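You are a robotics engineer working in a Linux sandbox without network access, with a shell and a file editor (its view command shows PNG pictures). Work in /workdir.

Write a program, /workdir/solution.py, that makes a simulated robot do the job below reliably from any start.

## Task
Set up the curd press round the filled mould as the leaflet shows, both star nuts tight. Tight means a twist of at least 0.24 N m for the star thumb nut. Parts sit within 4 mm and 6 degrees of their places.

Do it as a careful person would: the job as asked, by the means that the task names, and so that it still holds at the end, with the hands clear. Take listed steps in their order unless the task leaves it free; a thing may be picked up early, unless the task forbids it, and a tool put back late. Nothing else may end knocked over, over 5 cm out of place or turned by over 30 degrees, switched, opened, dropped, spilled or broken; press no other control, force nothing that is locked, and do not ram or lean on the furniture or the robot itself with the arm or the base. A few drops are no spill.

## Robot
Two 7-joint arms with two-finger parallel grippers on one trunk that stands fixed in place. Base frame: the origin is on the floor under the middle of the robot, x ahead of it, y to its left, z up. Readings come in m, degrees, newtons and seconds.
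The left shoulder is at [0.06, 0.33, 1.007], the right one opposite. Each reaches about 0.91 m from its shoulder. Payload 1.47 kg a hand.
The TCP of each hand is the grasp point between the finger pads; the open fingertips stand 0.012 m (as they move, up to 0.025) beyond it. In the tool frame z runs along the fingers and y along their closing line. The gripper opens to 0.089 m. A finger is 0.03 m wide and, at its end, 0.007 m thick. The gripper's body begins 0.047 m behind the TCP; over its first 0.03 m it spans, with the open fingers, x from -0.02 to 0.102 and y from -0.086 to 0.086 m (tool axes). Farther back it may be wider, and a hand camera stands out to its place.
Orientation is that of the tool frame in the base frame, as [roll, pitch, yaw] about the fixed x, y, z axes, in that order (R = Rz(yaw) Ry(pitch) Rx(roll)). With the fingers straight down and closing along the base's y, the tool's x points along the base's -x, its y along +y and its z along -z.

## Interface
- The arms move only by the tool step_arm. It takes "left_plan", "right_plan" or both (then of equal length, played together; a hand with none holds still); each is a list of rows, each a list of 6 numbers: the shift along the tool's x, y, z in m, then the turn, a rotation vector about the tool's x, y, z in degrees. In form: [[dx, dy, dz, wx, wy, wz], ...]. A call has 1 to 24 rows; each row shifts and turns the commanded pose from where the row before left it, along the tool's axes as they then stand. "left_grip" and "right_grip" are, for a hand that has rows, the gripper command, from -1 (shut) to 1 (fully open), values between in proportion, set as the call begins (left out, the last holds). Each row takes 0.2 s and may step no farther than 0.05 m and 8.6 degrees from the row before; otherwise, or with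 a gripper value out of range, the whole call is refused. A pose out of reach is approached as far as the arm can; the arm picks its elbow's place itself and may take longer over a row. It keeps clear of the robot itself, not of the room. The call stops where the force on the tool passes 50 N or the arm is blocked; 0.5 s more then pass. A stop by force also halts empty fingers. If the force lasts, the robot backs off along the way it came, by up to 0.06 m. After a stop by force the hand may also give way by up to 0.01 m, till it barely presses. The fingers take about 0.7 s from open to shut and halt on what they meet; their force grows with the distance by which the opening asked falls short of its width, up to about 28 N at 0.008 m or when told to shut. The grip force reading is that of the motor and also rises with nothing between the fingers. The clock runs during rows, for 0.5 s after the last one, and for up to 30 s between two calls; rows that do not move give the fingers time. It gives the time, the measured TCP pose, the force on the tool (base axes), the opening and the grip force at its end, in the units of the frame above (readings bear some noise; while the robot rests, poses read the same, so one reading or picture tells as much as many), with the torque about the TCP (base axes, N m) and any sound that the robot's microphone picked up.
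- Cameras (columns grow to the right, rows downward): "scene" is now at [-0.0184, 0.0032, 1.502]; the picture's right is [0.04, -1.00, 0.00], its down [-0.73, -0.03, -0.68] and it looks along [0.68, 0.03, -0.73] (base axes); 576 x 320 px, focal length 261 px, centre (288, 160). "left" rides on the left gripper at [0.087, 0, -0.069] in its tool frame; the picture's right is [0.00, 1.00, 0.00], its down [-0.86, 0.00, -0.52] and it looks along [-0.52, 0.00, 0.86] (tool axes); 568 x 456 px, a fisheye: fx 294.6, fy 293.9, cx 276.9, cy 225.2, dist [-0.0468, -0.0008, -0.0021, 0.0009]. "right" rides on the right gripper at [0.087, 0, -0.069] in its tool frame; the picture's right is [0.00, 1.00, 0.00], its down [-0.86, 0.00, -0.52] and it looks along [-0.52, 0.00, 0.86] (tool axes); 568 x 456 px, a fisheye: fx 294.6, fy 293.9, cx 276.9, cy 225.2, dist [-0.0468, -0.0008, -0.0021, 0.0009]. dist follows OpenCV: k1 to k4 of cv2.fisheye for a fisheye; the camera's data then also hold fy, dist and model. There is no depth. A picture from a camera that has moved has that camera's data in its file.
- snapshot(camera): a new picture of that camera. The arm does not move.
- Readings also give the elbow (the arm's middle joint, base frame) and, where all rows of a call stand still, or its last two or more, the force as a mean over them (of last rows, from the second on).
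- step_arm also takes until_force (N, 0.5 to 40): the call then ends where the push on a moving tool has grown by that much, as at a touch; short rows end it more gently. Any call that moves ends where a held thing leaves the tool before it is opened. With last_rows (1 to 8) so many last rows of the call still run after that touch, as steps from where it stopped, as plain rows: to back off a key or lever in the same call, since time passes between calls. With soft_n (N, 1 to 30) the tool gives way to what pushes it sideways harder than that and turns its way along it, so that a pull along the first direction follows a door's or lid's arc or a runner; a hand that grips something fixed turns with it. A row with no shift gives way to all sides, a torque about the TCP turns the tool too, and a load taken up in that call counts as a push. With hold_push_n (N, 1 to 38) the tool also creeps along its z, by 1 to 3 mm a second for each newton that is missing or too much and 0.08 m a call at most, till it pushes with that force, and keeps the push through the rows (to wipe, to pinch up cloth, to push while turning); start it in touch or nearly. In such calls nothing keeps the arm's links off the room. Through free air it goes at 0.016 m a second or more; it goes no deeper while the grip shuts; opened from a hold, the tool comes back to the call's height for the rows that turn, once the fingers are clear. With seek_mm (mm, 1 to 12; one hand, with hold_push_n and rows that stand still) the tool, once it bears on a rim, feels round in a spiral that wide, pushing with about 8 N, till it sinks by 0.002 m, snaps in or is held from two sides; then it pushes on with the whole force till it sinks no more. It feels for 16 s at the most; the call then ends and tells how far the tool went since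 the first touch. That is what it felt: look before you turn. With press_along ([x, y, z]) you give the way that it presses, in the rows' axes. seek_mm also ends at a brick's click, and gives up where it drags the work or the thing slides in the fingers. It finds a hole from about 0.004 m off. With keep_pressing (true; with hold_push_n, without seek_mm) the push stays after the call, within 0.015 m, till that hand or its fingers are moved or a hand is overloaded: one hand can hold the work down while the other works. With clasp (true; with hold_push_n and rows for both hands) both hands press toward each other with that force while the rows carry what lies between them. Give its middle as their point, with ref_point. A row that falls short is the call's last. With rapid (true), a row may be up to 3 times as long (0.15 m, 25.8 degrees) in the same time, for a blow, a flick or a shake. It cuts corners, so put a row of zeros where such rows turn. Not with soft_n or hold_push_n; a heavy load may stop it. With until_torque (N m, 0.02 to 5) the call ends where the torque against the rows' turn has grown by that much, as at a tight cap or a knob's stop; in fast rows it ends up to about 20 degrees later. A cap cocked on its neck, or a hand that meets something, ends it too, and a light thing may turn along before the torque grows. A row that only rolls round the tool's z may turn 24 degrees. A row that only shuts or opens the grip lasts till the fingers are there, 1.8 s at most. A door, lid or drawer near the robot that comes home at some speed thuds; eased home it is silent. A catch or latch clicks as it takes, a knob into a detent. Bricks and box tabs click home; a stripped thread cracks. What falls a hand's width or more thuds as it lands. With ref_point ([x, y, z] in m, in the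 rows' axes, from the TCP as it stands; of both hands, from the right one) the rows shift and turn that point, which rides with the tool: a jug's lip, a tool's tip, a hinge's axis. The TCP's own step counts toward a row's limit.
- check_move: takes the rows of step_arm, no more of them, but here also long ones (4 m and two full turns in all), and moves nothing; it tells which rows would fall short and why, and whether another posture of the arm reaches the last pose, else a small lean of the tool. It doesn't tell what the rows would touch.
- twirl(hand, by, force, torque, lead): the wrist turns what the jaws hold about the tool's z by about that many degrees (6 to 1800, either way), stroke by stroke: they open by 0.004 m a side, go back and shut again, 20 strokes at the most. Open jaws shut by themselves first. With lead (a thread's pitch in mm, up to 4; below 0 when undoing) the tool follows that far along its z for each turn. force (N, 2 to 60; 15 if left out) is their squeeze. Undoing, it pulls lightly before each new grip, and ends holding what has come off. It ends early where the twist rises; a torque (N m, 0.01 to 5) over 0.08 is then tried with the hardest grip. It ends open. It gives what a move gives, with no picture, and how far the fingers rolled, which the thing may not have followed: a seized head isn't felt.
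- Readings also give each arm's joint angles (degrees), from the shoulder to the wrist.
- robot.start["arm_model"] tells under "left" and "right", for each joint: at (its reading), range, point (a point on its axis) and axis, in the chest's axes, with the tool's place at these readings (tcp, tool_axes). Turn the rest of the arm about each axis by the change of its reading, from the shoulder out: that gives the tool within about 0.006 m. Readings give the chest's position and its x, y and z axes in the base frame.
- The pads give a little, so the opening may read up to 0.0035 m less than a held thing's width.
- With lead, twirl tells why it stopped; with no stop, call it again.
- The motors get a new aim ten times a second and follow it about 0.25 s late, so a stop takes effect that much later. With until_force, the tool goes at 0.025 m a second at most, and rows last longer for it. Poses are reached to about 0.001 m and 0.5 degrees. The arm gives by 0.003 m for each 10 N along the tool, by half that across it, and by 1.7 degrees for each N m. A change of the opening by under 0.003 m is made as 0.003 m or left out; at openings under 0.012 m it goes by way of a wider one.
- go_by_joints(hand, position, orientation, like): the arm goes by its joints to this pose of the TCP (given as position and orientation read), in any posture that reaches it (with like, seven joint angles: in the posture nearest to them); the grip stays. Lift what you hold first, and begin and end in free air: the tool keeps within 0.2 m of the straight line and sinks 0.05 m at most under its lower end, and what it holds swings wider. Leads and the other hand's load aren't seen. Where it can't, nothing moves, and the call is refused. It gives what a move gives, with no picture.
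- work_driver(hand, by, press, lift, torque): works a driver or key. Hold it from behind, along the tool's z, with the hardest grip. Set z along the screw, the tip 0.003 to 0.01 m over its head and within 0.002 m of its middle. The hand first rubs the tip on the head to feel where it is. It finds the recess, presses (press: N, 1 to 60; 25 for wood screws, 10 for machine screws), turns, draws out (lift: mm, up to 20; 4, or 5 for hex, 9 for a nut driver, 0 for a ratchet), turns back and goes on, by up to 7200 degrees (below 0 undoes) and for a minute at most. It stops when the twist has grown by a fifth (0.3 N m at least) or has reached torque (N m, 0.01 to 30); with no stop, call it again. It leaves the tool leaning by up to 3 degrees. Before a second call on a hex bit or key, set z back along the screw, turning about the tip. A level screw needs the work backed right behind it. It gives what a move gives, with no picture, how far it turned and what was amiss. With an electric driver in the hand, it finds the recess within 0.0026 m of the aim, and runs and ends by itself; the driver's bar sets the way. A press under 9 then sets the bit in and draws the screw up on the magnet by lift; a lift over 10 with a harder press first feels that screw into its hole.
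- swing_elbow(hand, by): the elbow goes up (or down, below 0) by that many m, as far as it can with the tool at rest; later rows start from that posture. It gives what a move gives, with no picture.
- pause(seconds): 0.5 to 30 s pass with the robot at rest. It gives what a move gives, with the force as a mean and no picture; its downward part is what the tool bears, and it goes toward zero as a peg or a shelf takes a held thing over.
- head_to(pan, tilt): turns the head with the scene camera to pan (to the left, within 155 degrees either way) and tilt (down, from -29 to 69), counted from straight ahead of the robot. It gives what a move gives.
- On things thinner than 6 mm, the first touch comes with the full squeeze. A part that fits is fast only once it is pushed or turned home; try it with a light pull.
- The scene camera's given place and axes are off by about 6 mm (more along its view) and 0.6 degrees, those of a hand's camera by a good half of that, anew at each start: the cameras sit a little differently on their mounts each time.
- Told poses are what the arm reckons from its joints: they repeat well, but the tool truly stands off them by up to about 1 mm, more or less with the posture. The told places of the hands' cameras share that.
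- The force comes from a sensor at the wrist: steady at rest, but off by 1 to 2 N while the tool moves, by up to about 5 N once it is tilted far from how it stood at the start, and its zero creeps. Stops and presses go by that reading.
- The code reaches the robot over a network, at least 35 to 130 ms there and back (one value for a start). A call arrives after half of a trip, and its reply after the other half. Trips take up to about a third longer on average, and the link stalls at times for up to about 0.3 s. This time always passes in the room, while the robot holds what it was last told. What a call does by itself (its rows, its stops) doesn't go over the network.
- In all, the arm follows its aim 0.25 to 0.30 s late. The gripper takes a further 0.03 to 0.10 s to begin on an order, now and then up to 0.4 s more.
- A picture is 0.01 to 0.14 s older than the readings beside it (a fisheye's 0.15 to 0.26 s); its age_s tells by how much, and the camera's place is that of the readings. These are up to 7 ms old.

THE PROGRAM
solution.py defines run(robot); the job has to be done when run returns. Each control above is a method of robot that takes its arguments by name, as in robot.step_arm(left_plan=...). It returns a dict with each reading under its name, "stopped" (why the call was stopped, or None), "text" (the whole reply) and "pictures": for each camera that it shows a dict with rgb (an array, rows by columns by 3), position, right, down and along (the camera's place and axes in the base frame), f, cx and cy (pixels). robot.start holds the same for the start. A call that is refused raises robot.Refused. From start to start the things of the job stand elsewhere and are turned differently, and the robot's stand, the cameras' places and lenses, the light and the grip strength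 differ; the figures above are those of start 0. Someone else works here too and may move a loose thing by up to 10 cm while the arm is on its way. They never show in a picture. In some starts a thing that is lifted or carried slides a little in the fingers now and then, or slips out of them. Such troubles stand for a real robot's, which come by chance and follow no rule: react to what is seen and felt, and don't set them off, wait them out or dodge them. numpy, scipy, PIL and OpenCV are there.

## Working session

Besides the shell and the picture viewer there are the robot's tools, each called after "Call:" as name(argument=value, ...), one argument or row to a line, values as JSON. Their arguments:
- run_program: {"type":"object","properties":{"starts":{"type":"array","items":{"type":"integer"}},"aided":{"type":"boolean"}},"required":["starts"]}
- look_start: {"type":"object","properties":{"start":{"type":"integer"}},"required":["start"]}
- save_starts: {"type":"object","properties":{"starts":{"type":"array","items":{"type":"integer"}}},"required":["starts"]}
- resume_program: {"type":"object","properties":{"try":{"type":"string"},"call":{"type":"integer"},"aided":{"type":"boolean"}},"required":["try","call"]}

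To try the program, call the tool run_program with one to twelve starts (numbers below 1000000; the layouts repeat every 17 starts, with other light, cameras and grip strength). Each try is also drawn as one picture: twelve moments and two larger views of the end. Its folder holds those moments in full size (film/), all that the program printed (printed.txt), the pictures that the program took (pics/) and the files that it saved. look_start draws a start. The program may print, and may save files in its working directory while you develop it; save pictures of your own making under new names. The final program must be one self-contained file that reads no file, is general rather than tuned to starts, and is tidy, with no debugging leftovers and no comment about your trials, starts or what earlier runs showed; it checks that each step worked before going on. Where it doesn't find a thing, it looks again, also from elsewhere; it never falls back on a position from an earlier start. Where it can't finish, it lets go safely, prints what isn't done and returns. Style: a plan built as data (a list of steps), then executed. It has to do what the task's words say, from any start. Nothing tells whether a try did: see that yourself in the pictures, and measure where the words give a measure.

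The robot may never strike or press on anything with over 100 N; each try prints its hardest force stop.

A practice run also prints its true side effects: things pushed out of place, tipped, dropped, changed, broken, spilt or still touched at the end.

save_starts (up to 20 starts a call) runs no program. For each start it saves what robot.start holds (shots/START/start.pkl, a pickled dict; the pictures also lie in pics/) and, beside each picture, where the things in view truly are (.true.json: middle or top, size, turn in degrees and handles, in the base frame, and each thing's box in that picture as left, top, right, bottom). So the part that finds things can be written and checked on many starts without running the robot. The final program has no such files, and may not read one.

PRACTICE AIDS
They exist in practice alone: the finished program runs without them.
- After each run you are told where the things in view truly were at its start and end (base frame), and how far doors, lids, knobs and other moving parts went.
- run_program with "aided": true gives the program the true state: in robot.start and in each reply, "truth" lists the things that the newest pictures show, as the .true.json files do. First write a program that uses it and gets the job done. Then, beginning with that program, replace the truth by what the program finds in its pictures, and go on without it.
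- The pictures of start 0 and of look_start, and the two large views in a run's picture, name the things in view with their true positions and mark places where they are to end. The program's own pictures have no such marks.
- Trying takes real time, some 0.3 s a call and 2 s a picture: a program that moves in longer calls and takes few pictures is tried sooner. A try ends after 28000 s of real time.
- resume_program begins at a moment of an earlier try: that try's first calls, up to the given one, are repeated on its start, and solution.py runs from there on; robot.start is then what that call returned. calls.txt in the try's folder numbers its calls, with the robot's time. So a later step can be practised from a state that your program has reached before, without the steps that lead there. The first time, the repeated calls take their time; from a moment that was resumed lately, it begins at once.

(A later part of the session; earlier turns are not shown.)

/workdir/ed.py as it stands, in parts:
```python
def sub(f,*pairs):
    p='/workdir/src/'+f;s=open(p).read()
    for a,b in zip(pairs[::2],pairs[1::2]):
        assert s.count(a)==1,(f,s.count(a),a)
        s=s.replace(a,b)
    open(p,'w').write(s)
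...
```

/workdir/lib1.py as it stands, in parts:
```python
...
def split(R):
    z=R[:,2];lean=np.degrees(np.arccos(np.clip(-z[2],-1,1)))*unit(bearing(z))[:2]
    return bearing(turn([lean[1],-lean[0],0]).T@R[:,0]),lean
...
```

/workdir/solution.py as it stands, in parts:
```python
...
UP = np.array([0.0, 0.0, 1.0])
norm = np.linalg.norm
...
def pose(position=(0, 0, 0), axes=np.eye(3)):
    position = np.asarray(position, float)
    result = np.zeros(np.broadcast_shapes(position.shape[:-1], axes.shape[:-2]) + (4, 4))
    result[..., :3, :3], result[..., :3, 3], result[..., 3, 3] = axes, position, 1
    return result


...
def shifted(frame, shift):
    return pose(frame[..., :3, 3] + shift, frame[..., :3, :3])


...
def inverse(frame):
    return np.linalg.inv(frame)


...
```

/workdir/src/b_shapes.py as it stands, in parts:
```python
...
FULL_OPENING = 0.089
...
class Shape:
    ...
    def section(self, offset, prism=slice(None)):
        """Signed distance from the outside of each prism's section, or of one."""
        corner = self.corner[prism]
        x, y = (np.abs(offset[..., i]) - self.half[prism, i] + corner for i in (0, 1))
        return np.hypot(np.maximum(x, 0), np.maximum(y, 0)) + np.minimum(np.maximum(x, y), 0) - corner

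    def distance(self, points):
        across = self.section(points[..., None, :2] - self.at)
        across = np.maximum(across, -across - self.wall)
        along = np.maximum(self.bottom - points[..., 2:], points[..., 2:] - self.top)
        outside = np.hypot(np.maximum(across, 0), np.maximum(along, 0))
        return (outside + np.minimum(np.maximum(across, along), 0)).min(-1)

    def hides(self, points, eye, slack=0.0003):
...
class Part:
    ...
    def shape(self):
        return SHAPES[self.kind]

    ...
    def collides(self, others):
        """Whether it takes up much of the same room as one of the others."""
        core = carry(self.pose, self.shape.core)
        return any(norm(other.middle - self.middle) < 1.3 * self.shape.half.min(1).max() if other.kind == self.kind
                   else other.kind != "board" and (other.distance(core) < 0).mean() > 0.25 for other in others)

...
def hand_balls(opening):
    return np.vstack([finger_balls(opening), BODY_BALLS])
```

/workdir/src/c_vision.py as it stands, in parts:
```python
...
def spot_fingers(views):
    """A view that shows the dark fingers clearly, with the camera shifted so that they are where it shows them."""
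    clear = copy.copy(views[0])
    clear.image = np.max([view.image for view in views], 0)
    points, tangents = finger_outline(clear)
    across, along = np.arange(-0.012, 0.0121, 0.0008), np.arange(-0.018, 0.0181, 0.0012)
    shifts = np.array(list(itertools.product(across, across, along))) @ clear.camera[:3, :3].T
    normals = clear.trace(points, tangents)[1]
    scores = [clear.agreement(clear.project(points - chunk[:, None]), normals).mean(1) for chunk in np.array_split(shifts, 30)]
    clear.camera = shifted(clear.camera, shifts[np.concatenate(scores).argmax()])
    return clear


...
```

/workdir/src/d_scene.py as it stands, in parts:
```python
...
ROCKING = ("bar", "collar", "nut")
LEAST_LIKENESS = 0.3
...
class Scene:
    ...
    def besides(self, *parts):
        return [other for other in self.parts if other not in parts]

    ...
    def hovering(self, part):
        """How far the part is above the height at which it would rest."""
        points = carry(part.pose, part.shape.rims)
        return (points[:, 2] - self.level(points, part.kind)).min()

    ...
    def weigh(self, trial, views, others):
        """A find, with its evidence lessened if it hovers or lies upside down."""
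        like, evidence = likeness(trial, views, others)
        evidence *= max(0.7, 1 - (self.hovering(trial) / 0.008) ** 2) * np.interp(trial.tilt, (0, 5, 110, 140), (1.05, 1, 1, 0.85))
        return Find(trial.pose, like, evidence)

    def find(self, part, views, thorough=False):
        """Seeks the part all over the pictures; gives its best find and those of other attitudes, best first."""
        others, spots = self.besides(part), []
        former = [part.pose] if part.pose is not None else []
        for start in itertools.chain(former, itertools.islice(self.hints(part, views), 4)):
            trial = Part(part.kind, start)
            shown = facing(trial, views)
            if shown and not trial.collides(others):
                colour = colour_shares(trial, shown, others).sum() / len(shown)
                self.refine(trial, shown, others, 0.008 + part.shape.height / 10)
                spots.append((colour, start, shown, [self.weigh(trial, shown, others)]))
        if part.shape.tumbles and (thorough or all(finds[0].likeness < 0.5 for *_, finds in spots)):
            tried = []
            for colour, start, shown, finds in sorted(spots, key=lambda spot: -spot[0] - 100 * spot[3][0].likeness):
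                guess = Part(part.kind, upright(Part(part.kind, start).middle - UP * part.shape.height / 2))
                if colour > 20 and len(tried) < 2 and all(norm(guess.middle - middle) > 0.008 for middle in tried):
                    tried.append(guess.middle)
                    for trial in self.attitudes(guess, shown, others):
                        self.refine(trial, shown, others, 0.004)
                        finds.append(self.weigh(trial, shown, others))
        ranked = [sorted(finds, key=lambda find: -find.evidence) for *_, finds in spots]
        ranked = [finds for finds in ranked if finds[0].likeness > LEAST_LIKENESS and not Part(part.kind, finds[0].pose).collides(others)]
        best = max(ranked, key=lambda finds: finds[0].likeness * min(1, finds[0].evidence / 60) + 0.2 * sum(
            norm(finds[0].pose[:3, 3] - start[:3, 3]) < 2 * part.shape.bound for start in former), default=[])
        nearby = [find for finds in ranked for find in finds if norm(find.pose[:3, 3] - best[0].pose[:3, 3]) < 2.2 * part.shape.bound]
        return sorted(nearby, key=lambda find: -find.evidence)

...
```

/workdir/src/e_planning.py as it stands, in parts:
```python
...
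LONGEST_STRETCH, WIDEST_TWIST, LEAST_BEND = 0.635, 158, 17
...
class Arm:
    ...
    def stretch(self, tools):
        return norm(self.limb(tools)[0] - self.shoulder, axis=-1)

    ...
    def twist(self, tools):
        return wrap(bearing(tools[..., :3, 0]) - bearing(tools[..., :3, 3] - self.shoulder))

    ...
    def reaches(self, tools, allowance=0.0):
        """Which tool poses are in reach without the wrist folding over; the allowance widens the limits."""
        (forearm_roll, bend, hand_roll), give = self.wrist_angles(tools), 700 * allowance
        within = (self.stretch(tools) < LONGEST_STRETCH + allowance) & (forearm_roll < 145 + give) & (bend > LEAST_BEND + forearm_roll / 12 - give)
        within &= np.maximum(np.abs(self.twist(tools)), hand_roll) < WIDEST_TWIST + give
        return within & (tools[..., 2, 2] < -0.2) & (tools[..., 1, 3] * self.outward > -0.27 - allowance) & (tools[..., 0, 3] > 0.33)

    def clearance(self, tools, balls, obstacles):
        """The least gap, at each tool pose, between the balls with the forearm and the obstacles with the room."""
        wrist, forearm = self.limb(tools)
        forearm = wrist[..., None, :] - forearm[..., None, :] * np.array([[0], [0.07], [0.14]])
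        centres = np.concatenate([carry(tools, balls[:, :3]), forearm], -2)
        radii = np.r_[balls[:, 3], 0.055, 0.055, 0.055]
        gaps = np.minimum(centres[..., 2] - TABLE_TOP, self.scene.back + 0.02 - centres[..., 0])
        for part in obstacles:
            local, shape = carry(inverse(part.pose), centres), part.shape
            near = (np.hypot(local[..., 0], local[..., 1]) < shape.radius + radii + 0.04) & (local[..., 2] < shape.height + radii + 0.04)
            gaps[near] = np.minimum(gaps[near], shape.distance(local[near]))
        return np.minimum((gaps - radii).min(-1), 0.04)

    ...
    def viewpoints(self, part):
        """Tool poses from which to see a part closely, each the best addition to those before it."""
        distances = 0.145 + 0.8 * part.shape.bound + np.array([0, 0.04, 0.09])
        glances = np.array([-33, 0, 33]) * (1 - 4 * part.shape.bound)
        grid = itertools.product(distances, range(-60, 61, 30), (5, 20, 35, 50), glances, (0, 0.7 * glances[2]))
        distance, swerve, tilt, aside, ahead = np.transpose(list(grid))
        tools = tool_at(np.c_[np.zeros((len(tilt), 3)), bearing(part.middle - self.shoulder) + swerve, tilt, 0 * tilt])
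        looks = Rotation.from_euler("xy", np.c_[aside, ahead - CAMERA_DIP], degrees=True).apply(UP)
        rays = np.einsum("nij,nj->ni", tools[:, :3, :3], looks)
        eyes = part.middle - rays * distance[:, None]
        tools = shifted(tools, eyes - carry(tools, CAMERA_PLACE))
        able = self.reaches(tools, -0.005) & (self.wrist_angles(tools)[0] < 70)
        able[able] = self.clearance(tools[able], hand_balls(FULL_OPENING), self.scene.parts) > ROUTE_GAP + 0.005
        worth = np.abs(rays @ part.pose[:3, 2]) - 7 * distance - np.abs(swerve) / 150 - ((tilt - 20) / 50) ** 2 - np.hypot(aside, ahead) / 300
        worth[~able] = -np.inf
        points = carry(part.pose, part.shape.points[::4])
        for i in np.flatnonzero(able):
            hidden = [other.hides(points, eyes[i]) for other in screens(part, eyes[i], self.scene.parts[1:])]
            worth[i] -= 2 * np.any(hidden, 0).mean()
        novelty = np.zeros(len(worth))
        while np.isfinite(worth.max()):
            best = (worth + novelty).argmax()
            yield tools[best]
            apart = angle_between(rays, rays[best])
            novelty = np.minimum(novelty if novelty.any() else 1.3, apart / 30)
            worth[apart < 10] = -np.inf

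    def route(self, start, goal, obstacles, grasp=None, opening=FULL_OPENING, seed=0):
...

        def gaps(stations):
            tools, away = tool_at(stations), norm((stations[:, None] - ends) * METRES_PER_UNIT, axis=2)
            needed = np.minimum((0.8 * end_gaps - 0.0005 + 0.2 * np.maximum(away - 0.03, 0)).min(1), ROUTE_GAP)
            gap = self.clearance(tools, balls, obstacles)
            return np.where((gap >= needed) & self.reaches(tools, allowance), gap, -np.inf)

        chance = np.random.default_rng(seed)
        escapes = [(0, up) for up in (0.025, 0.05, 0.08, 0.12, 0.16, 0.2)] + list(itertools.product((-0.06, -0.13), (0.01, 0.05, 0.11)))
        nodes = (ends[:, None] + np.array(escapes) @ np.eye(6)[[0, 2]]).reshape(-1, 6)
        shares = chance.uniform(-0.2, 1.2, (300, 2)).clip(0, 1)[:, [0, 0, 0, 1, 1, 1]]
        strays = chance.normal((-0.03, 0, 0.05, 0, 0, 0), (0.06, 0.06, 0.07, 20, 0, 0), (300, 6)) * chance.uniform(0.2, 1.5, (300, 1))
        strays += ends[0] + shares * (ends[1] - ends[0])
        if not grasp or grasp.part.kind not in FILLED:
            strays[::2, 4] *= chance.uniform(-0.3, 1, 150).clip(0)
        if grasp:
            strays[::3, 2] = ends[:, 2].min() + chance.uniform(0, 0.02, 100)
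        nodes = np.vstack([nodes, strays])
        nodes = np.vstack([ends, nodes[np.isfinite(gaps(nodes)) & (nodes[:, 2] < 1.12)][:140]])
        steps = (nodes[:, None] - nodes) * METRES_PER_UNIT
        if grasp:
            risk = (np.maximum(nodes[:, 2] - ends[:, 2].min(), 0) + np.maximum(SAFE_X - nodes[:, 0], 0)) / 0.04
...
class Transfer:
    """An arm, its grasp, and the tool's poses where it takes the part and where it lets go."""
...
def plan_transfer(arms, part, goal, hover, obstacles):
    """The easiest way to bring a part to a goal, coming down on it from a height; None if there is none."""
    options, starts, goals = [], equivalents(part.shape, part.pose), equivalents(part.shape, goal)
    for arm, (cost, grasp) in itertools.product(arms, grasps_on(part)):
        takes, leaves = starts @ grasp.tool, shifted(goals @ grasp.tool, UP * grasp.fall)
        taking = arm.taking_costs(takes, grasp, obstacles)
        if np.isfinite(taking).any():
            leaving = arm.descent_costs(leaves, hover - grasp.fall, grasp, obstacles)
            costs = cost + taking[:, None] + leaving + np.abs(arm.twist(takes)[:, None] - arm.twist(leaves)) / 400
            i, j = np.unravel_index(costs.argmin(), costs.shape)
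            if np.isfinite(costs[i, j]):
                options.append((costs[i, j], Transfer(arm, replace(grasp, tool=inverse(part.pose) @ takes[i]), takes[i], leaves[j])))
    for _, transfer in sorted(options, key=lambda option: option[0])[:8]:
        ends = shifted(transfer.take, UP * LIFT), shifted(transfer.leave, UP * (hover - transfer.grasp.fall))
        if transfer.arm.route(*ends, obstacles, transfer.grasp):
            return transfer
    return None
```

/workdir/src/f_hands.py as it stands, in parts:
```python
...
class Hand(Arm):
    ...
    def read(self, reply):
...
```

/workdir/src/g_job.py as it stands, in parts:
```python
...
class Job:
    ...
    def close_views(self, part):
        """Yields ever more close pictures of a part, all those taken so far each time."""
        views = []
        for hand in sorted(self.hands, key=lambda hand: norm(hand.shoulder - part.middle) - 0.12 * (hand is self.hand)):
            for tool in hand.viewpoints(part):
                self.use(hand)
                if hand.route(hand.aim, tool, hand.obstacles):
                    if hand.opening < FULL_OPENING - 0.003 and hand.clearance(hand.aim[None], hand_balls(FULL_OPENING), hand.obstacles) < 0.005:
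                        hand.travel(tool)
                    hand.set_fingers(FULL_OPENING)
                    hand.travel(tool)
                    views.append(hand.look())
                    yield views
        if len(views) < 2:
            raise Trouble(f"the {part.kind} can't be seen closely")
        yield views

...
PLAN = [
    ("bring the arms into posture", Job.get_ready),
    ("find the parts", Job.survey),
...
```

```bash
cd /workdir && sed -n 250,490p src/g_job.py; cat build.sh; cat dbg.py
```

```text
            if miss < 0.002:
                break

    def insert(self, seat, like):
        hand, grasp = self.hand, self.hand.grasp
        hand.travel(self.approach(self.place_of(seat), seat.hover, like))

        def excess():
            return grasp.part.middle[2] - grasp.part.shape.height / 2 - grasp.fall - self.place_of(seat)[2, 3]

        def enters():
            free = hand.torque
            return not hand.sink(excess() + grasp.fall - seat.entry + FIRST_DEPTH, 3) and norm(hand.torque - free) < 0.12

        for attempt in range(seat.probes + seat.seeks):
            probing = attempt < seat.probes
            self.line_up(seat, attempt * probing)
            if not probing or enters():
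                for least in (0, seat.slack):
                    if excess() > least:
                        hand.sink(excess() + 0.003 * (not grasp.fall), 3)
                if excess() > seat.slack and (not probing or excess() < seat.entry - 2 * FIRST_DEPTH):
                    hand.seek()
            if excess() < seat.slack:
                return self.release(seat.hover)
            self.withdraw(seat.hover - grasp.fall - excess())
        raise Trouble(f"the {seat.kind} would not go home")

    def free_spots(self, part):
        """Poses on the board with room around them, the handiest first: upright, or lying for an overturned part."""
        board, shape = self.scene.parts[0], part.shape
        places = carry(board.pose, lattice(np.arange(-0.14, 0.141, 0.02), np.arange(-0.36, 0.361, 0.03), 0.011).reshape(-1, 3))
        attitude = pose((-shape.height / 2, 0, shape.radius), turn([0, 90, 0])) if part.overturned else pose()
        yaws = np.arange(0, 360 if part.overturned else 180 if shape.period == 180 else 1, 45)
        places, yaws = np.repeat(places, len(yaws), 0), np.tile(yaws, len(places))
        spots = upright(places, yaws) @ attitude
        points = carry(spots, shape.rims[::4])
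        room = np.min([other.distance(points).min(1) for other in self.scene.besides(part, board)], 0)
        if self.in_doubt:
            room = np.minimum(room, self.scene.press[0].distance(points).min(1) / 3)
        flat = (np.abs(self.scene.level(points) - BOARD_TOP) < 0.003).all(1)
        worth = np.minimum(room, 0.05) - 0.1 * norm(places - part.middle, axis=1) - 0.1 * np.abs(places[:, 0] - 0.62)
        worth[~flat | (room < 0.008)] = -np.inf
        while np.isfinite(worth.max()):
            yield spots[worth.argmax()]
            worth[(norm(places - places[worth.argmax()], axis=1) < 0.07) & (yaws == yaws[worth.argmax()])] = -np.inf

    def set_down(self, spot, like):
        hand = self.hand
        hand.travel(self.approach(spot, LIFT, like))
        hand.sink(LIFT - hand.grasp.fall + 0.003, 3)
        self.release(LIFT)

    def put_aside(self):
        hand, grasp, base = self.hand, self.hand.grasp, self.scene.press[0]
        rims = carry(grasp.part.pose, grasp.part.shape.rims)
        if base.distance(rims).min() < 0.008:
            self.withdraw(base.pose[2, 3] + ROD_TOP + 0.012 - rims[:, 2].min())
        for spot in self.free_spots(grasp.part):
            leaves = shifted(equivalents(grasp.part.shape, spot) @ grasp.tool, UP * grasp.fall)
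            if np.isfinite(hand.descent_costs(leaves, LIFT - grasp.fall, grasp, hand.obstacles)).any():
                return self.set_down(spot, hand.tool)
        raise Trouble(f"there is no room to put the {grasp.part.kind} down")

    def make_way(self, part, seat):
        """Moves the part itself, or a neighbour that bars the fingers, to a spot from where the job can go on."""
        scene, place = self.scene, self.place_of(seat)
        neighbours = sorted(scene.loose, key=lambda other: norm(other.middle - part.middle))[1:3]
        blockers = [other for other in neighbours if plan_transfer(self.hands, part, place, seat.hover, scene.besides(part, other))]
        for mover in [part, *blockers]:
            for spot in itertools.islice(self.free_spots(mover), 20):
                moved = Part(mover.kind, spot)
                then = [moved, *scene.besides(mover)]
                taken = moved if mover is part else part
                if plan_transfer(self.hands, taken, place, seat.hover, [other for other in then if other is not taken]):
                    if mover is not part:
                        self.examine(mover)
                    transfer = plan_transfer(self.hands, mover, spot, LIFT, scene.besides(mover))
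                    if transfer:
                        self.take(transfer)
                        return self.set_down(spot, transfer.leave)
        raise Trouble(f"the {part.kind} can't be taken as it lies")

    def review(self, part):
        """Looks at a part on the press from two sides, and brings it and the press up to date."""
        scene = self.scene
        views = next(itertools.islice(self.close_views(part), 1, None))
        if scene.track_press(views) < LEAST_LIKENESS:
            raise Trouble("the press is no longer where it was")
        others = [other for other in scene.besides(part) if other.kind not in ROCKING]
        trials = [Part(part.kind, shifted(part.pose, UP * rise)) for rise in ((0, -0.006, 0.006) if part.kind in ROCKING else (0,))]
        for trial in trials:
            sweep(trial, views, others, 0.005, spins(part))
            fit([trial], views, others, FREE)
        part.pose = max(trials, key=lambda trial: likeness(trial, views, others)[0]).pose
        if likeness(part, views, others)[0] < LEAST_LIKENESS:
            raise Trouble(f"the {part.kind} is not where it was put")
        return views

    def confirm(self, part, seat):
        """Tells whether the part is seen to be home in its seat; if so, it counts as a piece of the press."""
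        scene, views = self.scene, self.review(part)
        places = equivalents(part.shape, scene.press[0].pose @ pose((seat.offset, 0, seat.height)))
        place = places[norm(turn_of(places @ inverse(part.pose)), axis=1).argmin()]
        misses = carry(part.pose, part.shape.rims) - carry(place, part.shape.rims)
        askew = part.shape.period == 180 and norm(turn_of(place @ inverse(part.pose))) > 5.5
        heights = misses[:, 2].mean() if seat.kind in ROCKING else misses[:, 2]
        if askew or norm(misses.mean(0)[:2]) > 0.0036 or np.abs(heights).max() > seat.slack + 0.001:
            return False
        part.pose = upright([*part.middle[:2], place[2, 3]], bearing(part.pose[:3, 0]))
        if seat.kind not in ROCKING:
            fit([part], views, scene.parts, LEVEL, (3, 2, 2))
        part.seated = True
        scene.parts.append(scene.parts.pop(scene.parts.index(part)))
        return True

    def mount(self, seat):
        """Brings a part to its seat; tells whether it is seen to be home."""
        scene, place = self.scene, self.place_of(seat)
        part = min((part for part in scene.loose if part.kind == seat.kind),
                   key=lambda part: (norm(part.middle - place[:3, 3]) > 0.05, part.tilt))
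        self.examine(part)
        if norm(part.middle - place[:3, 3]) < 0.05 and self.confirm(part, seat):
            return True
        transfer = plan_transfer(self.hands, part, self.place_of(seat), seat.hover, scene.besides(part))
        if not transfer:
            return self.make_way(part, seat)
        self.take(transfer)
        self.insert(seat, transfer.leave)
        return self.confirm(part, seat)

    # ---- turning the nuts

    def plan_stroke(self, nut):
        """The hand and the tool poses, about the nut's middle, of the longest clockwise stroke that is clear."""
        options, others = [], self.scene.besides(nut)
        centre = upright(nut.middle - UP * nut.shape.height / 2)
        for hand, tilt in itertools.product(self.hands, TURNING.tilts):
            headings = bearing(nut.middle - hand.shoulder) - STROKE_ROW * np.arange(-16, 17)
            tools = centre @ upright((0, 0, 0), headings) @ TURNING.tool((0, 0, 0), TURNING.lows[0], tilt)
            able = hand.reaches(tools, -0.003) & hand.reaches(shifted(tools, UP * 0.03), -0.001)
            able &= hand.clearance(shifted(tools, -UP * 0.006), hand_balls(TURNING.width + TURNING.play), others) > 0.001
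            for lobes in range(1, 5):
                rows = lobes * ROWS_PER_LOBE
                for first in range(len(tools) - rows):
                    if able[first:first + rows + 1].all():
                        cost = 3 / lobes + (tilt / 45) ** 2 + abs(first + rows / 2 - 16) / 20 + 0.2 * (hand is not self.hand)
                        options.append((cost, hand, tools[first:first + rows + 1]))
        if not options:
            raise Trouble("a nut can't be reached to turn it")
        return min(options, key=lambda option: option[0])[1:]

    def wind(self, nut, goal):
        """Turns a nut down till its turns add up to the goal or it is tight; tells whether it is tight."""
        self.review(nut)
        hand, stroke = self.plan_stroke(nut)
        self.use(hand).set_fingers(TURNING.width + TURNING.play)
        hand.travel(shifted(stroke[0], UP * 0.03))
        before = nut.middle
        self.sight(nut)
        stroke = shifted(stroke, nut.middle - before)
        hand.settle(shifted(stroke[0], UP * 0.03))
        hand.sink(0.03, 4)
        if hand.tool[2, 3] - stroke[0, 2, 3] > 0.003:
            raise Trouble("the fingers met something on their way to a nut")
        hand.play(stroke[:1])
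        lead = np.outer(np.arange(len(stroke)), -UP * PITCH * STROKE_ROW / 360)
        while True:
            first_push = hand.set_fingers(0)
            if abs(hand.opening - TURNING.width) > 0.004:
                raise Trouble("the fingers did not get a good hold of a nut")
            stop = hand.play(shifted(stroke, lead)[1:], until_torque=TIGHT)
            last_push = -hand.set_fingers(TURNING.width + TURNING.play)
            rows = norm(turn_of(stroke @ inverse(hand.tool)), axis=1).argmin()
            self.turns[nut] += rows * STROKE_ROW
            nut.pose = shifted(nut.pose, lead[rows])
            if stop and "torque" not in stop:
                raise Trouble(f"turning a nut was stopped: {stop}")
            if stop or self.turns[nut] >= goal:
                hand.rise(0.03)
                return bool(stop)
            # The next stroke gives way to the nut's sideways push at both its ends, so that the press stays put.
            pushes = first_push + np.outer(np.linspace(0, 1, len(stroke)), last_push)
            stroke = shifted(stroke, lead[-1] + np.clip(pushes * YIELD, -0.001, 0.001) * [1, 1, 0])
            hand.play(stroke[-2::-1])

    def tighten(self):
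        """Turns the nuts in turn, so that the bar stays level; tells whether both stayed tight."""
        nuts, tight_in_a_row = self.scene.named("nut"), 0
        for nut in nuts * 6:
            before = self.turns[nut]
            tight = self.wind(nut, max(FREE_TURNS * 360, max(self.turns.values(), default=0) + 100))
            tight &= nut.pose[2, 3] - self.scene.press[0].pose[2, 3] < CLAMPED_HEIGHT + 0.003
            tight_in_a_row = (tight_in_a_row + 1 if self.turns[nut] - before < 45 else 1) * tight
            if tight_in_a_row == 2:
                return True
        return False

    def finish(self):
        for hand in self.hands:
            hand.park()
        return True


PLAN = [
    ("bring the arms into posture", Job.get_ready),
    ("find the parts", Job.survey),
    ("put the tray between the base's pins", Job.mount, Seat("tray", 0, 0.028, 0.008, probes=2, seeks=2)),
    ("put the draining stand in the tray", Job.mount, Seat("stand", 0, 0.032, 0.012, probes=2, seeks=2)),
    ("put the mould in the stand", Job.mount, Seat("mould", 0, 0.0395, 0.0145, probes=2, seeks=2)),
    ("put the follower on the curd", Job.mount, Seat("follower", 0, 0.083, 0.0215)),
    ("put the block over the follower's knob", Job.mount, Seat("block", 0, 0.093, 0.024)),
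    ("put the cross bar over the rods", Job.mount, Seat("bar", 0, 0.135, 0.051, 0.005, probes=11, seeks=0)),
    ("put a collar on the first rod", Job.mount, Seat("collar", ROD_OFFSET, 0.153, 0.033, 0.01)),
    ("put a collar on the second rod", Job.mount, Seat("collar", -ROD_OFFSET, 0.153, 0.033, 0.01)),
    ("put a star nut on the first rod", Job.mount, Seat("nut", ROD_OFFSET, 0.174, 0.0114, 0.005)),
    ("put a star nut on the second rod", Job.mount, Seat("nut", -ROD_OFFSET, 0.174, 0.0114, 0.005)),
    ("tighten both nuts", Job.tighten),
    ("take the hands clear", Job.finish),
]


def run(robot):
    job = Job(robot)
    for index, (_, *step) in enumerate(PLAN):
        try:
            job.persist(*step)
        except job.errors as trouble:
            print(f"Giving up: {trouble}. Not done: {'; '.join(name for name, *_ in PLAN[index:-1])}.")
            with contextlib.suppress(*job.errors):
                job.recover()
                job.finish()
            return
    print("The press is set up and both nuts are tight.")
#!/bin/bash
# dev build: build.sh ["python line appended"]; final build: cat src/*.py > solution.py
cd /workdir; cat src/*.py dbg.py > solution.py; echo "$1" >> solution.py; python3 -c "exec(open('solution.py').read())" && echo built


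# ---- development hooks (not part of the final file)
import pickle, time, traceback, sys, os
np.set_printoptions(precision=4, suppress=True, linewidth=200)
CALLS, META, NOW = [], [], {'t': 0, 'n': 0, 'job': None, 'truth': None}
KIND={'press base':'base','whey tray':'tray','draining stand':'stand','cheese mould':'mould','follower disc':'follower','pressure block':'block','cross bar':'bar','brass collar':'collar','star thumb nut':'nut'}
def log(*a):
    with open('log.txt', 'a') as f: print(f"{NOW['n']:4d} {NOW['t']:6.1f}", *a, file=f)
class Spy:
    def __init__(s, r): s.r = r; s.start = r.start; s.Refused = r.Refused
    def __getattr__(s, k):
        def call(**kw):
            NOW['n'] += 1
            try: rep = getattr(s.r, k)(**kw)
            except s.r.Refused as e: log('REFUSED', k, e); raise
            NOW['t'] = rep.get('time', NOW['t'])
            if 'time' in rep: NOW['rep'] = {a: b for a, b in rep.items() if a != 'pictures'}
            CALLS.append((NOW['n'], k, kw, {a: b for a, b in rep.items() if a not in ('pictures', 'truth')}))
            if k == 'snapshot': NOW['truth'] = rep.get('truth'); NOW['pic'] = {a: b for a, b in rep['pictures'][kw['camera']].items() if a != 'rgb'}
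            h = 'left' if any(a.startswith('left') for a in kw) else 'right'
            if 'until_torque' in kw and not rep.get('stopped'): log('   turn', np.array(rep[h + '_position']), rep[h + '_force'], rep[h + '_wrist_torque'][2], rep[h + '_opening'])
            elif rep.get('stopped') or 'seek_mm' in kw:
                log('   stop', h[0], np.array(rep[h + '_position']), 'F', rep[h + '_force'], 'T', rep[h + '_wrist_torque'], 'w', rep[h + '_opening'], (rep['stopped'] or '')[:170].replace('stopped in ', '').replace('the force on the tool changed by as much as was asked', 'force').split(';')[0])
            if rep.get('sound') or 'sound' in rep.get('text', ''): log('   SOUND', [l for l in rep['text'].split('\n') if 'sound' in l])
            return rep
        return call
def descr(p):
    if p.pose is None: return p.kind
    s = f"{p.kind} {p.middle} t{p.tilt:.0f}@{bearing(p.pose[:3,2]):.0f}" + (f" y{bearing(p.pose[:3,0]):.1f}" if p.shape.period == 180 else '')
    T = [t for t in NOW['truth'] or [] if KIND.get(t['name']) == p.kind]
    if T:
        t = min(T, key=lambda t: norm(t['centre'] - p.middle)); s += f" [true-est {((t['centre'] - p.middle) * 1e3).round(1)} t{t['tilt']}" + (f" y{t['yaw']}]" if p.shape.period == 180 else ']')
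    return s
def hook(cls, name, before=None, after=None):
    f = getattr(cls, name)
    def g(self, *a, **k):
        if before: before(self, *a, **k)
        r = f(self, *a, **k)
        if after: after(self, r, *a, **k)
        return r
    setattr(cls, name, g)
def looked(h, v):
    META.append(dict(n=NOW['n'], side=h.side, pic=NOW['pic'], tool=h.tool, opening=h.opening, mount=h.mount, shade=h.board_shade, truth=NOW['truth'],
                     parts=[(p.kind, p.pose, p.seated) for p in h.scene.parts], held=h.grasp and h.scene.parts.index(h.grasp.part), caller=sys._getframe(2).f_code.co_name))
    pickle.dump(META, open('meta.pkl', 'wb'))
hook(Hand, 'look', after=looked)
hook(Job, 'survey', after=lambda j, r: [log(' found', descr(p)) for p in j.scene.parts])
hook(Job, 'resurvey', before=lambda j: log('RESURVEY'), after=lambda j, r: [log(' found', descr(p)) for p in j.scene.loose])
hook(Job, 'examine', after=lambda j, r, p: log(' examined', len(r), descr(p), f"like {likeness(p, r, j.scene.parts)[0]:.2f}"))
hook(Job, 'take', before=lambda j, t: log(' take', t.arm.side, station_of(t.take).round(3), '->', station_of(t.leave).round(3), 'fall', t.grasp.fall))
hook(Job, 'follow_held', before=lambda j, v: NOW.update(g=j.hand.grasp.tool),
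     after=lambda j, r, v: log('  held', descr(j.hand.grasp.part), 'w', j.hand.opening, 'd', ((inverse(j.hand.grasp.tool) - inverse(NOW['g']))[:3, 3] * 1e3).round(1), turn_of(inverse(j.hand.grasp.tool) @ NOW['g']).round(1), f"m {match(j.hand.grasp.part, [v], j.scene.parts)[0]:.2f}"))
hook(Scene, 'track_press', before=lambda s, *a: NOW.update(b=s.press[0].pose), after=lambda s, r, v, *a: log('  press', r > 0.3, round(r, 2), ((s.press[0].pose - NOW['b'])[:3, 3] * 1e3).round(1), f"m {match(s.press[0], v, s.parts)[0]:.2f}", descr(s.press[0])))
hook(Job, 'release', before=lambda j, h: log('  release', descr(j.hand.grasp.part), 'rel', (carry(inverse(j.scene.press[0].pose), j.hand.grasp.part.pose[:3, 3]) * 1e3).round(1)))
hook(Job, 'review', after=lambda j, r, p: log(' review', descr(p), 'rel', (carry(inverse(j.scene.press[0].pose), p.pose[:3, 3]) * 1e3).round(1)))
hook(Job, 'wind', after=lambda j, r, p, m: log(' wound', r, round(j.turns[p]), descr(p)))
hook(Job, 'plan_stroke', after=lambda j, r, p: log(' stroke', r[0].side, len(r[1]), station_of(r[1][0]).round(3)))
hook(Job, 'make_way', before=lambda j, *a: log('MAKE WAY'))
hook(Job, 'recover', before=lambda j: log('TROUBLE', sys.exc_info()[1]))
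_persist = Job.persist
def persist(j, action, *a):
    i = [tuple(s[1:]) for s in PLAN].index((action, *a))
    if i < FIRST: return
    if i == FIRST and STATE:
        parts, mounts, active = pickle.load(open(STATE, 'rb'))[i]
        j.scene.parts[:] = [Part(*p) for p in parts]; j.hand = j.hands[active]
        for h, m in zip(j.hands, mounts): h.mount = m
    if i > LAST and i != len(PLAN) - 1: return
    STATES[i] = ([(p.kind, p.pose, p.seated) for p in j.scene.parts], [h.mount for h in j.hands], j.hands.index(j.hand)); pickle.dump(STATES, open('states.pkl', 'wb'))
    log('==', i, PLAN[i][0]); _persist(j, action, *a)
Job.persist = persist
FIRST, LAST, STATE, STATES = 0, 99, None, {}
_run = run
def run(robot):
    try: _run(Spy(robot))
    except Exception: log(traceback.format_exc()); print(traceback.format_exc()[-600:])
    pickle.dump(CALLS, open('calls.pkl', 'wb'))
    log('END cpu', round(time.process_time()))
hook(Hand, 'unfold', before=lambda h: log('UNFOLD', h.side, NOW.get('rep', {}).get(h.side + '_joint angles')))
```

```bash
cd /workdir && cat ed.py && python3 - <<'E'
import re,ast,collections
src=''.join(open(f'src/{f}').read() for f in sorted(__import__('os').listdir('src')) if f.endswith('.py'))
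t=ast.parse(src)
names=[n.name for n in ast.walk(t) if isinstance(n,(ast.FunctionDef,ast.ClassDef))]
for n in ast.walk(t):
    if isinstance(n,ast.Name) and isinstance(n.ctx,ast.Store): names.append(n.id)
    if isinstance(n,ast.Attribute) and isinstance(n.ctx,ast.Store): names.append(n.attr)
    if isinstance(n,(ast.Import,ast.ImportFrom)): names+= [a.asname or a.name for a in n.names]
for n in sorted(set(names)):
    if len(re.findall(r'\b'+n+r'\b',src))<2: print('unused',n)
print(max(len(l) for l in src.split('\n')), sum(len(l)>130 for l in src.split('\n')))
for i,l in enumerate(src.split('\n')):
    if len(l)>130: print(i,len(l),l.strip()[:60])
E
ls; ls runs | tail -15; ls shots | head -30
```

```text
def sub(f,*pairs):
    p='/workdir/src/'+f;s=open(p).read()
    for a,b in zip(pairs[::2],pairs[1::2]):
        assert s.count(a)==1,(f,s.count(a),a)
        s=s.replace(a,b)
    open(p,'w').write(s)
def between(f,a,b,new):
    p='/workdir/src/'+f;s=open(p).read();i=s.index(a);j=s.index(b,i);open(p,'w').write(s[:i]+new+s[j:])
147 13
775 131 evidence *= max(0.7, 1 - (self.hovering(trial) / 0.008) ** 2
799 138 ranked = [finds for finds in ranked if finds[0].likeness > L
802 134 nearby = [find for finds in ranked for find in finds if norm
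959 147 within = (self.stretch(tools) < LONGEST_STRETCH + allowance)
961 133 return within & (tools[..., 2, 2] < -0.2) & (tools[..., 1, 3
972 137 near = (np.hypot(local[..., 0], local[..., 1]) < shape.radiu
1010 142 worth = np.abs(rays @ part.pose[:3, 2]) - 7 * distance - np.
1040 136 escapes = [(0, up) for up in (0.025, 0.05, 0.08, 0.12, 0.16,
1043 134 strays = chance.normal((-0.03, 0, 0.05, 0, 0, 0), (0.06, 0.0
1094 133 options.append((costs[i, j], Transfer(arm, replace(grasp, to
1387 144 if hand.opening < FULL_OPENING - 0.003 and hand.clearance(ha
1565 132 blockers = [other for other in neighbours if plan_transfer(s
1587 132 trials = [Part(part.kind, shifted(part.pose, UP * rise)) for
bak
build.sh
cal
cam0.py
col.pkl
dbg.py
dev.py
e1.py
ed.py
h.py
ho.py
kin.py
lg
lib0.py
lib1.py
mont.py
o1.txt
o2.txt
pics
plot.py
q.py
q2.py
q3.py
runs
short.py
shots
solution.py
src
start0
t.py
t2.py
truth.py
v
x.py
022_start4
022_start7
022_start9
023_start18
023_start20
023_start21
023_start22
023_start23
023_start25
023_start26
023_start27
023_start30
023_start31
023_start32
024_start20
0
1
10
11
12
13
14
15
16
2
3
4
5
6
7
8
9
```

View /workdir/start0/pics/000_scene.png

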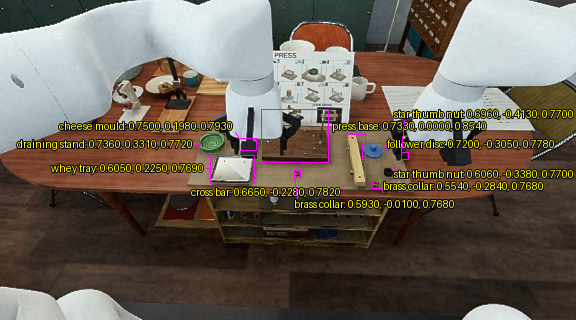

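```bash
cd /workdir && cp -r src bak/src_024 && python3 - <<'E'
from ed import *
sub('b_shapes.py',
'''        across = self.section(points[..., None, :2] - self.at)
        across = np.maximum(across, -across - self.wall)
        along = np.maximum(self.bottom - points[..., 2:], points[..., 2:] - self.top)
        outside = np.hypot(np.maximum(across, 0), np.maximum(along, 0))
        return (outside + np.minimum(np.maximum(across, along), 0)).min(-1)
''','''        sideways = self.section(points[..., None, :2] - self.at)
        sideways = np.maximum(sideways, -sideways - self.wall)
        along = np.maximum(self.bottom - points[..., 2:], points[..., 2:] - self.top)
        outside = np.hypot(np.maximum(sideways, 0), np.maximum(along, 0))
        return (outside + np.minimum(np.maximum(sideways, along), 0)).min(-1)
''')
sub('c_vision.py',
'''    across, along = np.arange(-0.012, 0.0121, 0.0008), np.arange(-0.018, 0.0181, 0.0012)
    shifts = np.array(list(itertools.product(across, across, along)))''',
'''    aside, along = np.arange(-0.012, 0.0121, 0.0008), np.arange(-0.018, 0.0181, 0.0012)
    shifts = np.array(list(itertools.product(aside, aside, along)))''')
sub('d_scene.py',
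'''        evidence *= max(0.7, 1 - (self.hovering(trial) / 0.008) ** 2) * np.interp(trial.tilt, (0, 5, 110, 140), (1.05, 1, 1, 0.85))
''','''        evidence *= max(0.7, 1 - (self.hovering(trial) / 0.008) ** 2)
        evidence *= np.interp(trial.tilt, (0, 5, 110, 140), (1.05, 1, 1, 0.85))
''',
'''        ranked = [finds for finds in ranked if finds[0].likeness > LEAST_LIKENESS and not Part(part.kind, finds[0].pose).collides(others)]
''','''        ranked = [finds for finds in ranked
                  if finds[0].likeness > LEAST_LIKENESS and not Part(part.kind, finds[0].pose).collides(others)]
''',
'''        nearby = [find for finds in ranked for find in finds if norm(find.pose[:3, 3] - best[0].pose[:3, 3]) < 2.2 * part.shape.bound]
''','''        nearby = [find for finds in ranked for find in finds
                  if norm(find.pose[:3, 3] - best[0].pose[:3, 3]) < 2.2 * part.shape.bound]
''')
sub('e_planning.py',
'''        within = (self.stretch(tools) < LONGEST_STRETCH + allowance) & (forearm_roll < 145 + give) & (bend > LEAST_BEND + forearm_roll / 12 - give)
        within &= np.maximum(np.abs(self.twist(tools)), hand_roll) < WIDEST_TWIST + give
        return within & (tools[..., 2, 2] < -0.2) & (tools[..., 1, 3] * self.outward > -0.27 - allowance) & (tools[..., 0, 3] > 0.33)
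''','''        within = self.stretch(tools) < LONGEST_STRETCH + allowance
        within &= (forearm_roll < 145 + give) & (bend > LEAST_BEND + forearm_roll / 12 - give)
        within &= np.maximum(np.abs(self.twist(tools)), hand_roll) < WIDEST_TWIST + give
        within &= (tools[..., 1, 3] * self.outward > -0.27 - allowance) & (tools[..., 0, 3] > 0.33)
        return within & (tools[..., 2, 2] < -0.2)
''',
'''            near = (np.hypot(local[..., 0], local[..., 1]) < shape.radius + radii + 0.04) & (local[..., 2] < shape.height + radii + 0.04)
''','''            near = np.hypot(local[..., 0], local[..., 1]) < shape.radius + radii + 0.04
            near &= local[..., 2] < shape.height + radii + 0.04
''',
'''        worth = np.abs(rays @ part.pose[:3, 2]) - 7 * distance - np.abs(swerve) / 150 - ((tilt - 20) / 50) ** 2 - np.hypot(aside, ahead) / 300
''','''        awkwardness = np.abs(swerve) / 150 + ((tilt - 20) / 50) ** 2 + np.hypot(aside, ahead) / 300
        worth = np.abs(rays @ part.pose[:3, 2]) - 7 * distance - awkwardness
''',
'''        escapes = [(0, up) for up in (0.025, 0.05, 0.08, 0.12, 0.16, 0.2)] + list(itertools.product((-0.06, -0.13), (0.01, 0.05, 0.11)))
''','''        escapes = [(0, up) for up in (0.025, 0.05, 0.08, 0.12, 0.16, 0.2)]
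        escapes += itertools.product((-0.06, -0.13), (0.01, 0.05, 0.11))
''',
'''        strays = chance.normal((-0.03, 0, 0.05, 0, 0, 0), (0.06, 0.06, 0.07, 20, 0, 0), (300, 6)) * chance.uniform(0.2, 1.5, (300, 1))
''','''        strays = chance.normal((-0.03, 0, 0.05, 0, 0, 0), (0.06, 0.06, 0.07, 20, 0, 0), (300, 6))
        strays *= chance.uniform(0.2, 1.5, (300, 1))
''',
'''                options.append((costs[i, j], Transfer(arm, replace(grasp, tool=inverse(part.pose) @ takes[i]), takes[i], leaves[j])))
''','''                chosen = replace(grasp, tool=inverse(part.pose) @ takes[i])
                options.append((costs[i, j], Transfer(arm, chosen, takes[i], leaves[j])))
''')
sub('g_job.py',
'''                    if hand.opening < FULL_OPENING - 0.003 and hand.clearance(hand.aim[None], hand_balls(FULL_OPENING), hand.obstacles) < 0.005:
''','''                    cramped = hand.clearance(hand.aim[None], hand_balls(FULL_OPENING), hand.obstacles)[0] < 0.005
                    if cramped and hand.opening < FULL_OPENING - 0.003:
''',
'''        blockers = [other for other in neighbours if plan_transfer(self.hands, part, place, seat.hover, scene.besides(part, other))]
''','''        blockers = [other for other in neighbours
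                    if plan_transfer(self.hands, part, place, seat.hover, scene.besides(part, other))]
''',
'''        trials = [Part(part.kind, shifted(part.pose, UP * rise)) for rise in ((0, -0.006, 0.006) if part.kind in ROCKING else (0,))]
''','''        rises = (0, -0.006, 0.006) if part.kind in ROCKING else (0,)
        trials = [Part(part.kind, shifted(part.pose, UP * rise)) for rise in rises]
''')
E
cat src/*.py > solution.py && python3 -c "exec(open('solution.py').read()); print('ok', len(PLAN))" && grep -n -i -E "debug|pickle|open\(|truth|start [0-9]|print\(" solution.py; cp -r src bak/src_025
```

```text
ok 14
1335:                print(f"Trying again: {reason}.")
1739:            print(f"Giving up: {trouble}. Not done: {'; '.join(name for name, *_ in PLAN[index:-1])}.")
1744:    print("The press is set up and both nuts are tight.")
```

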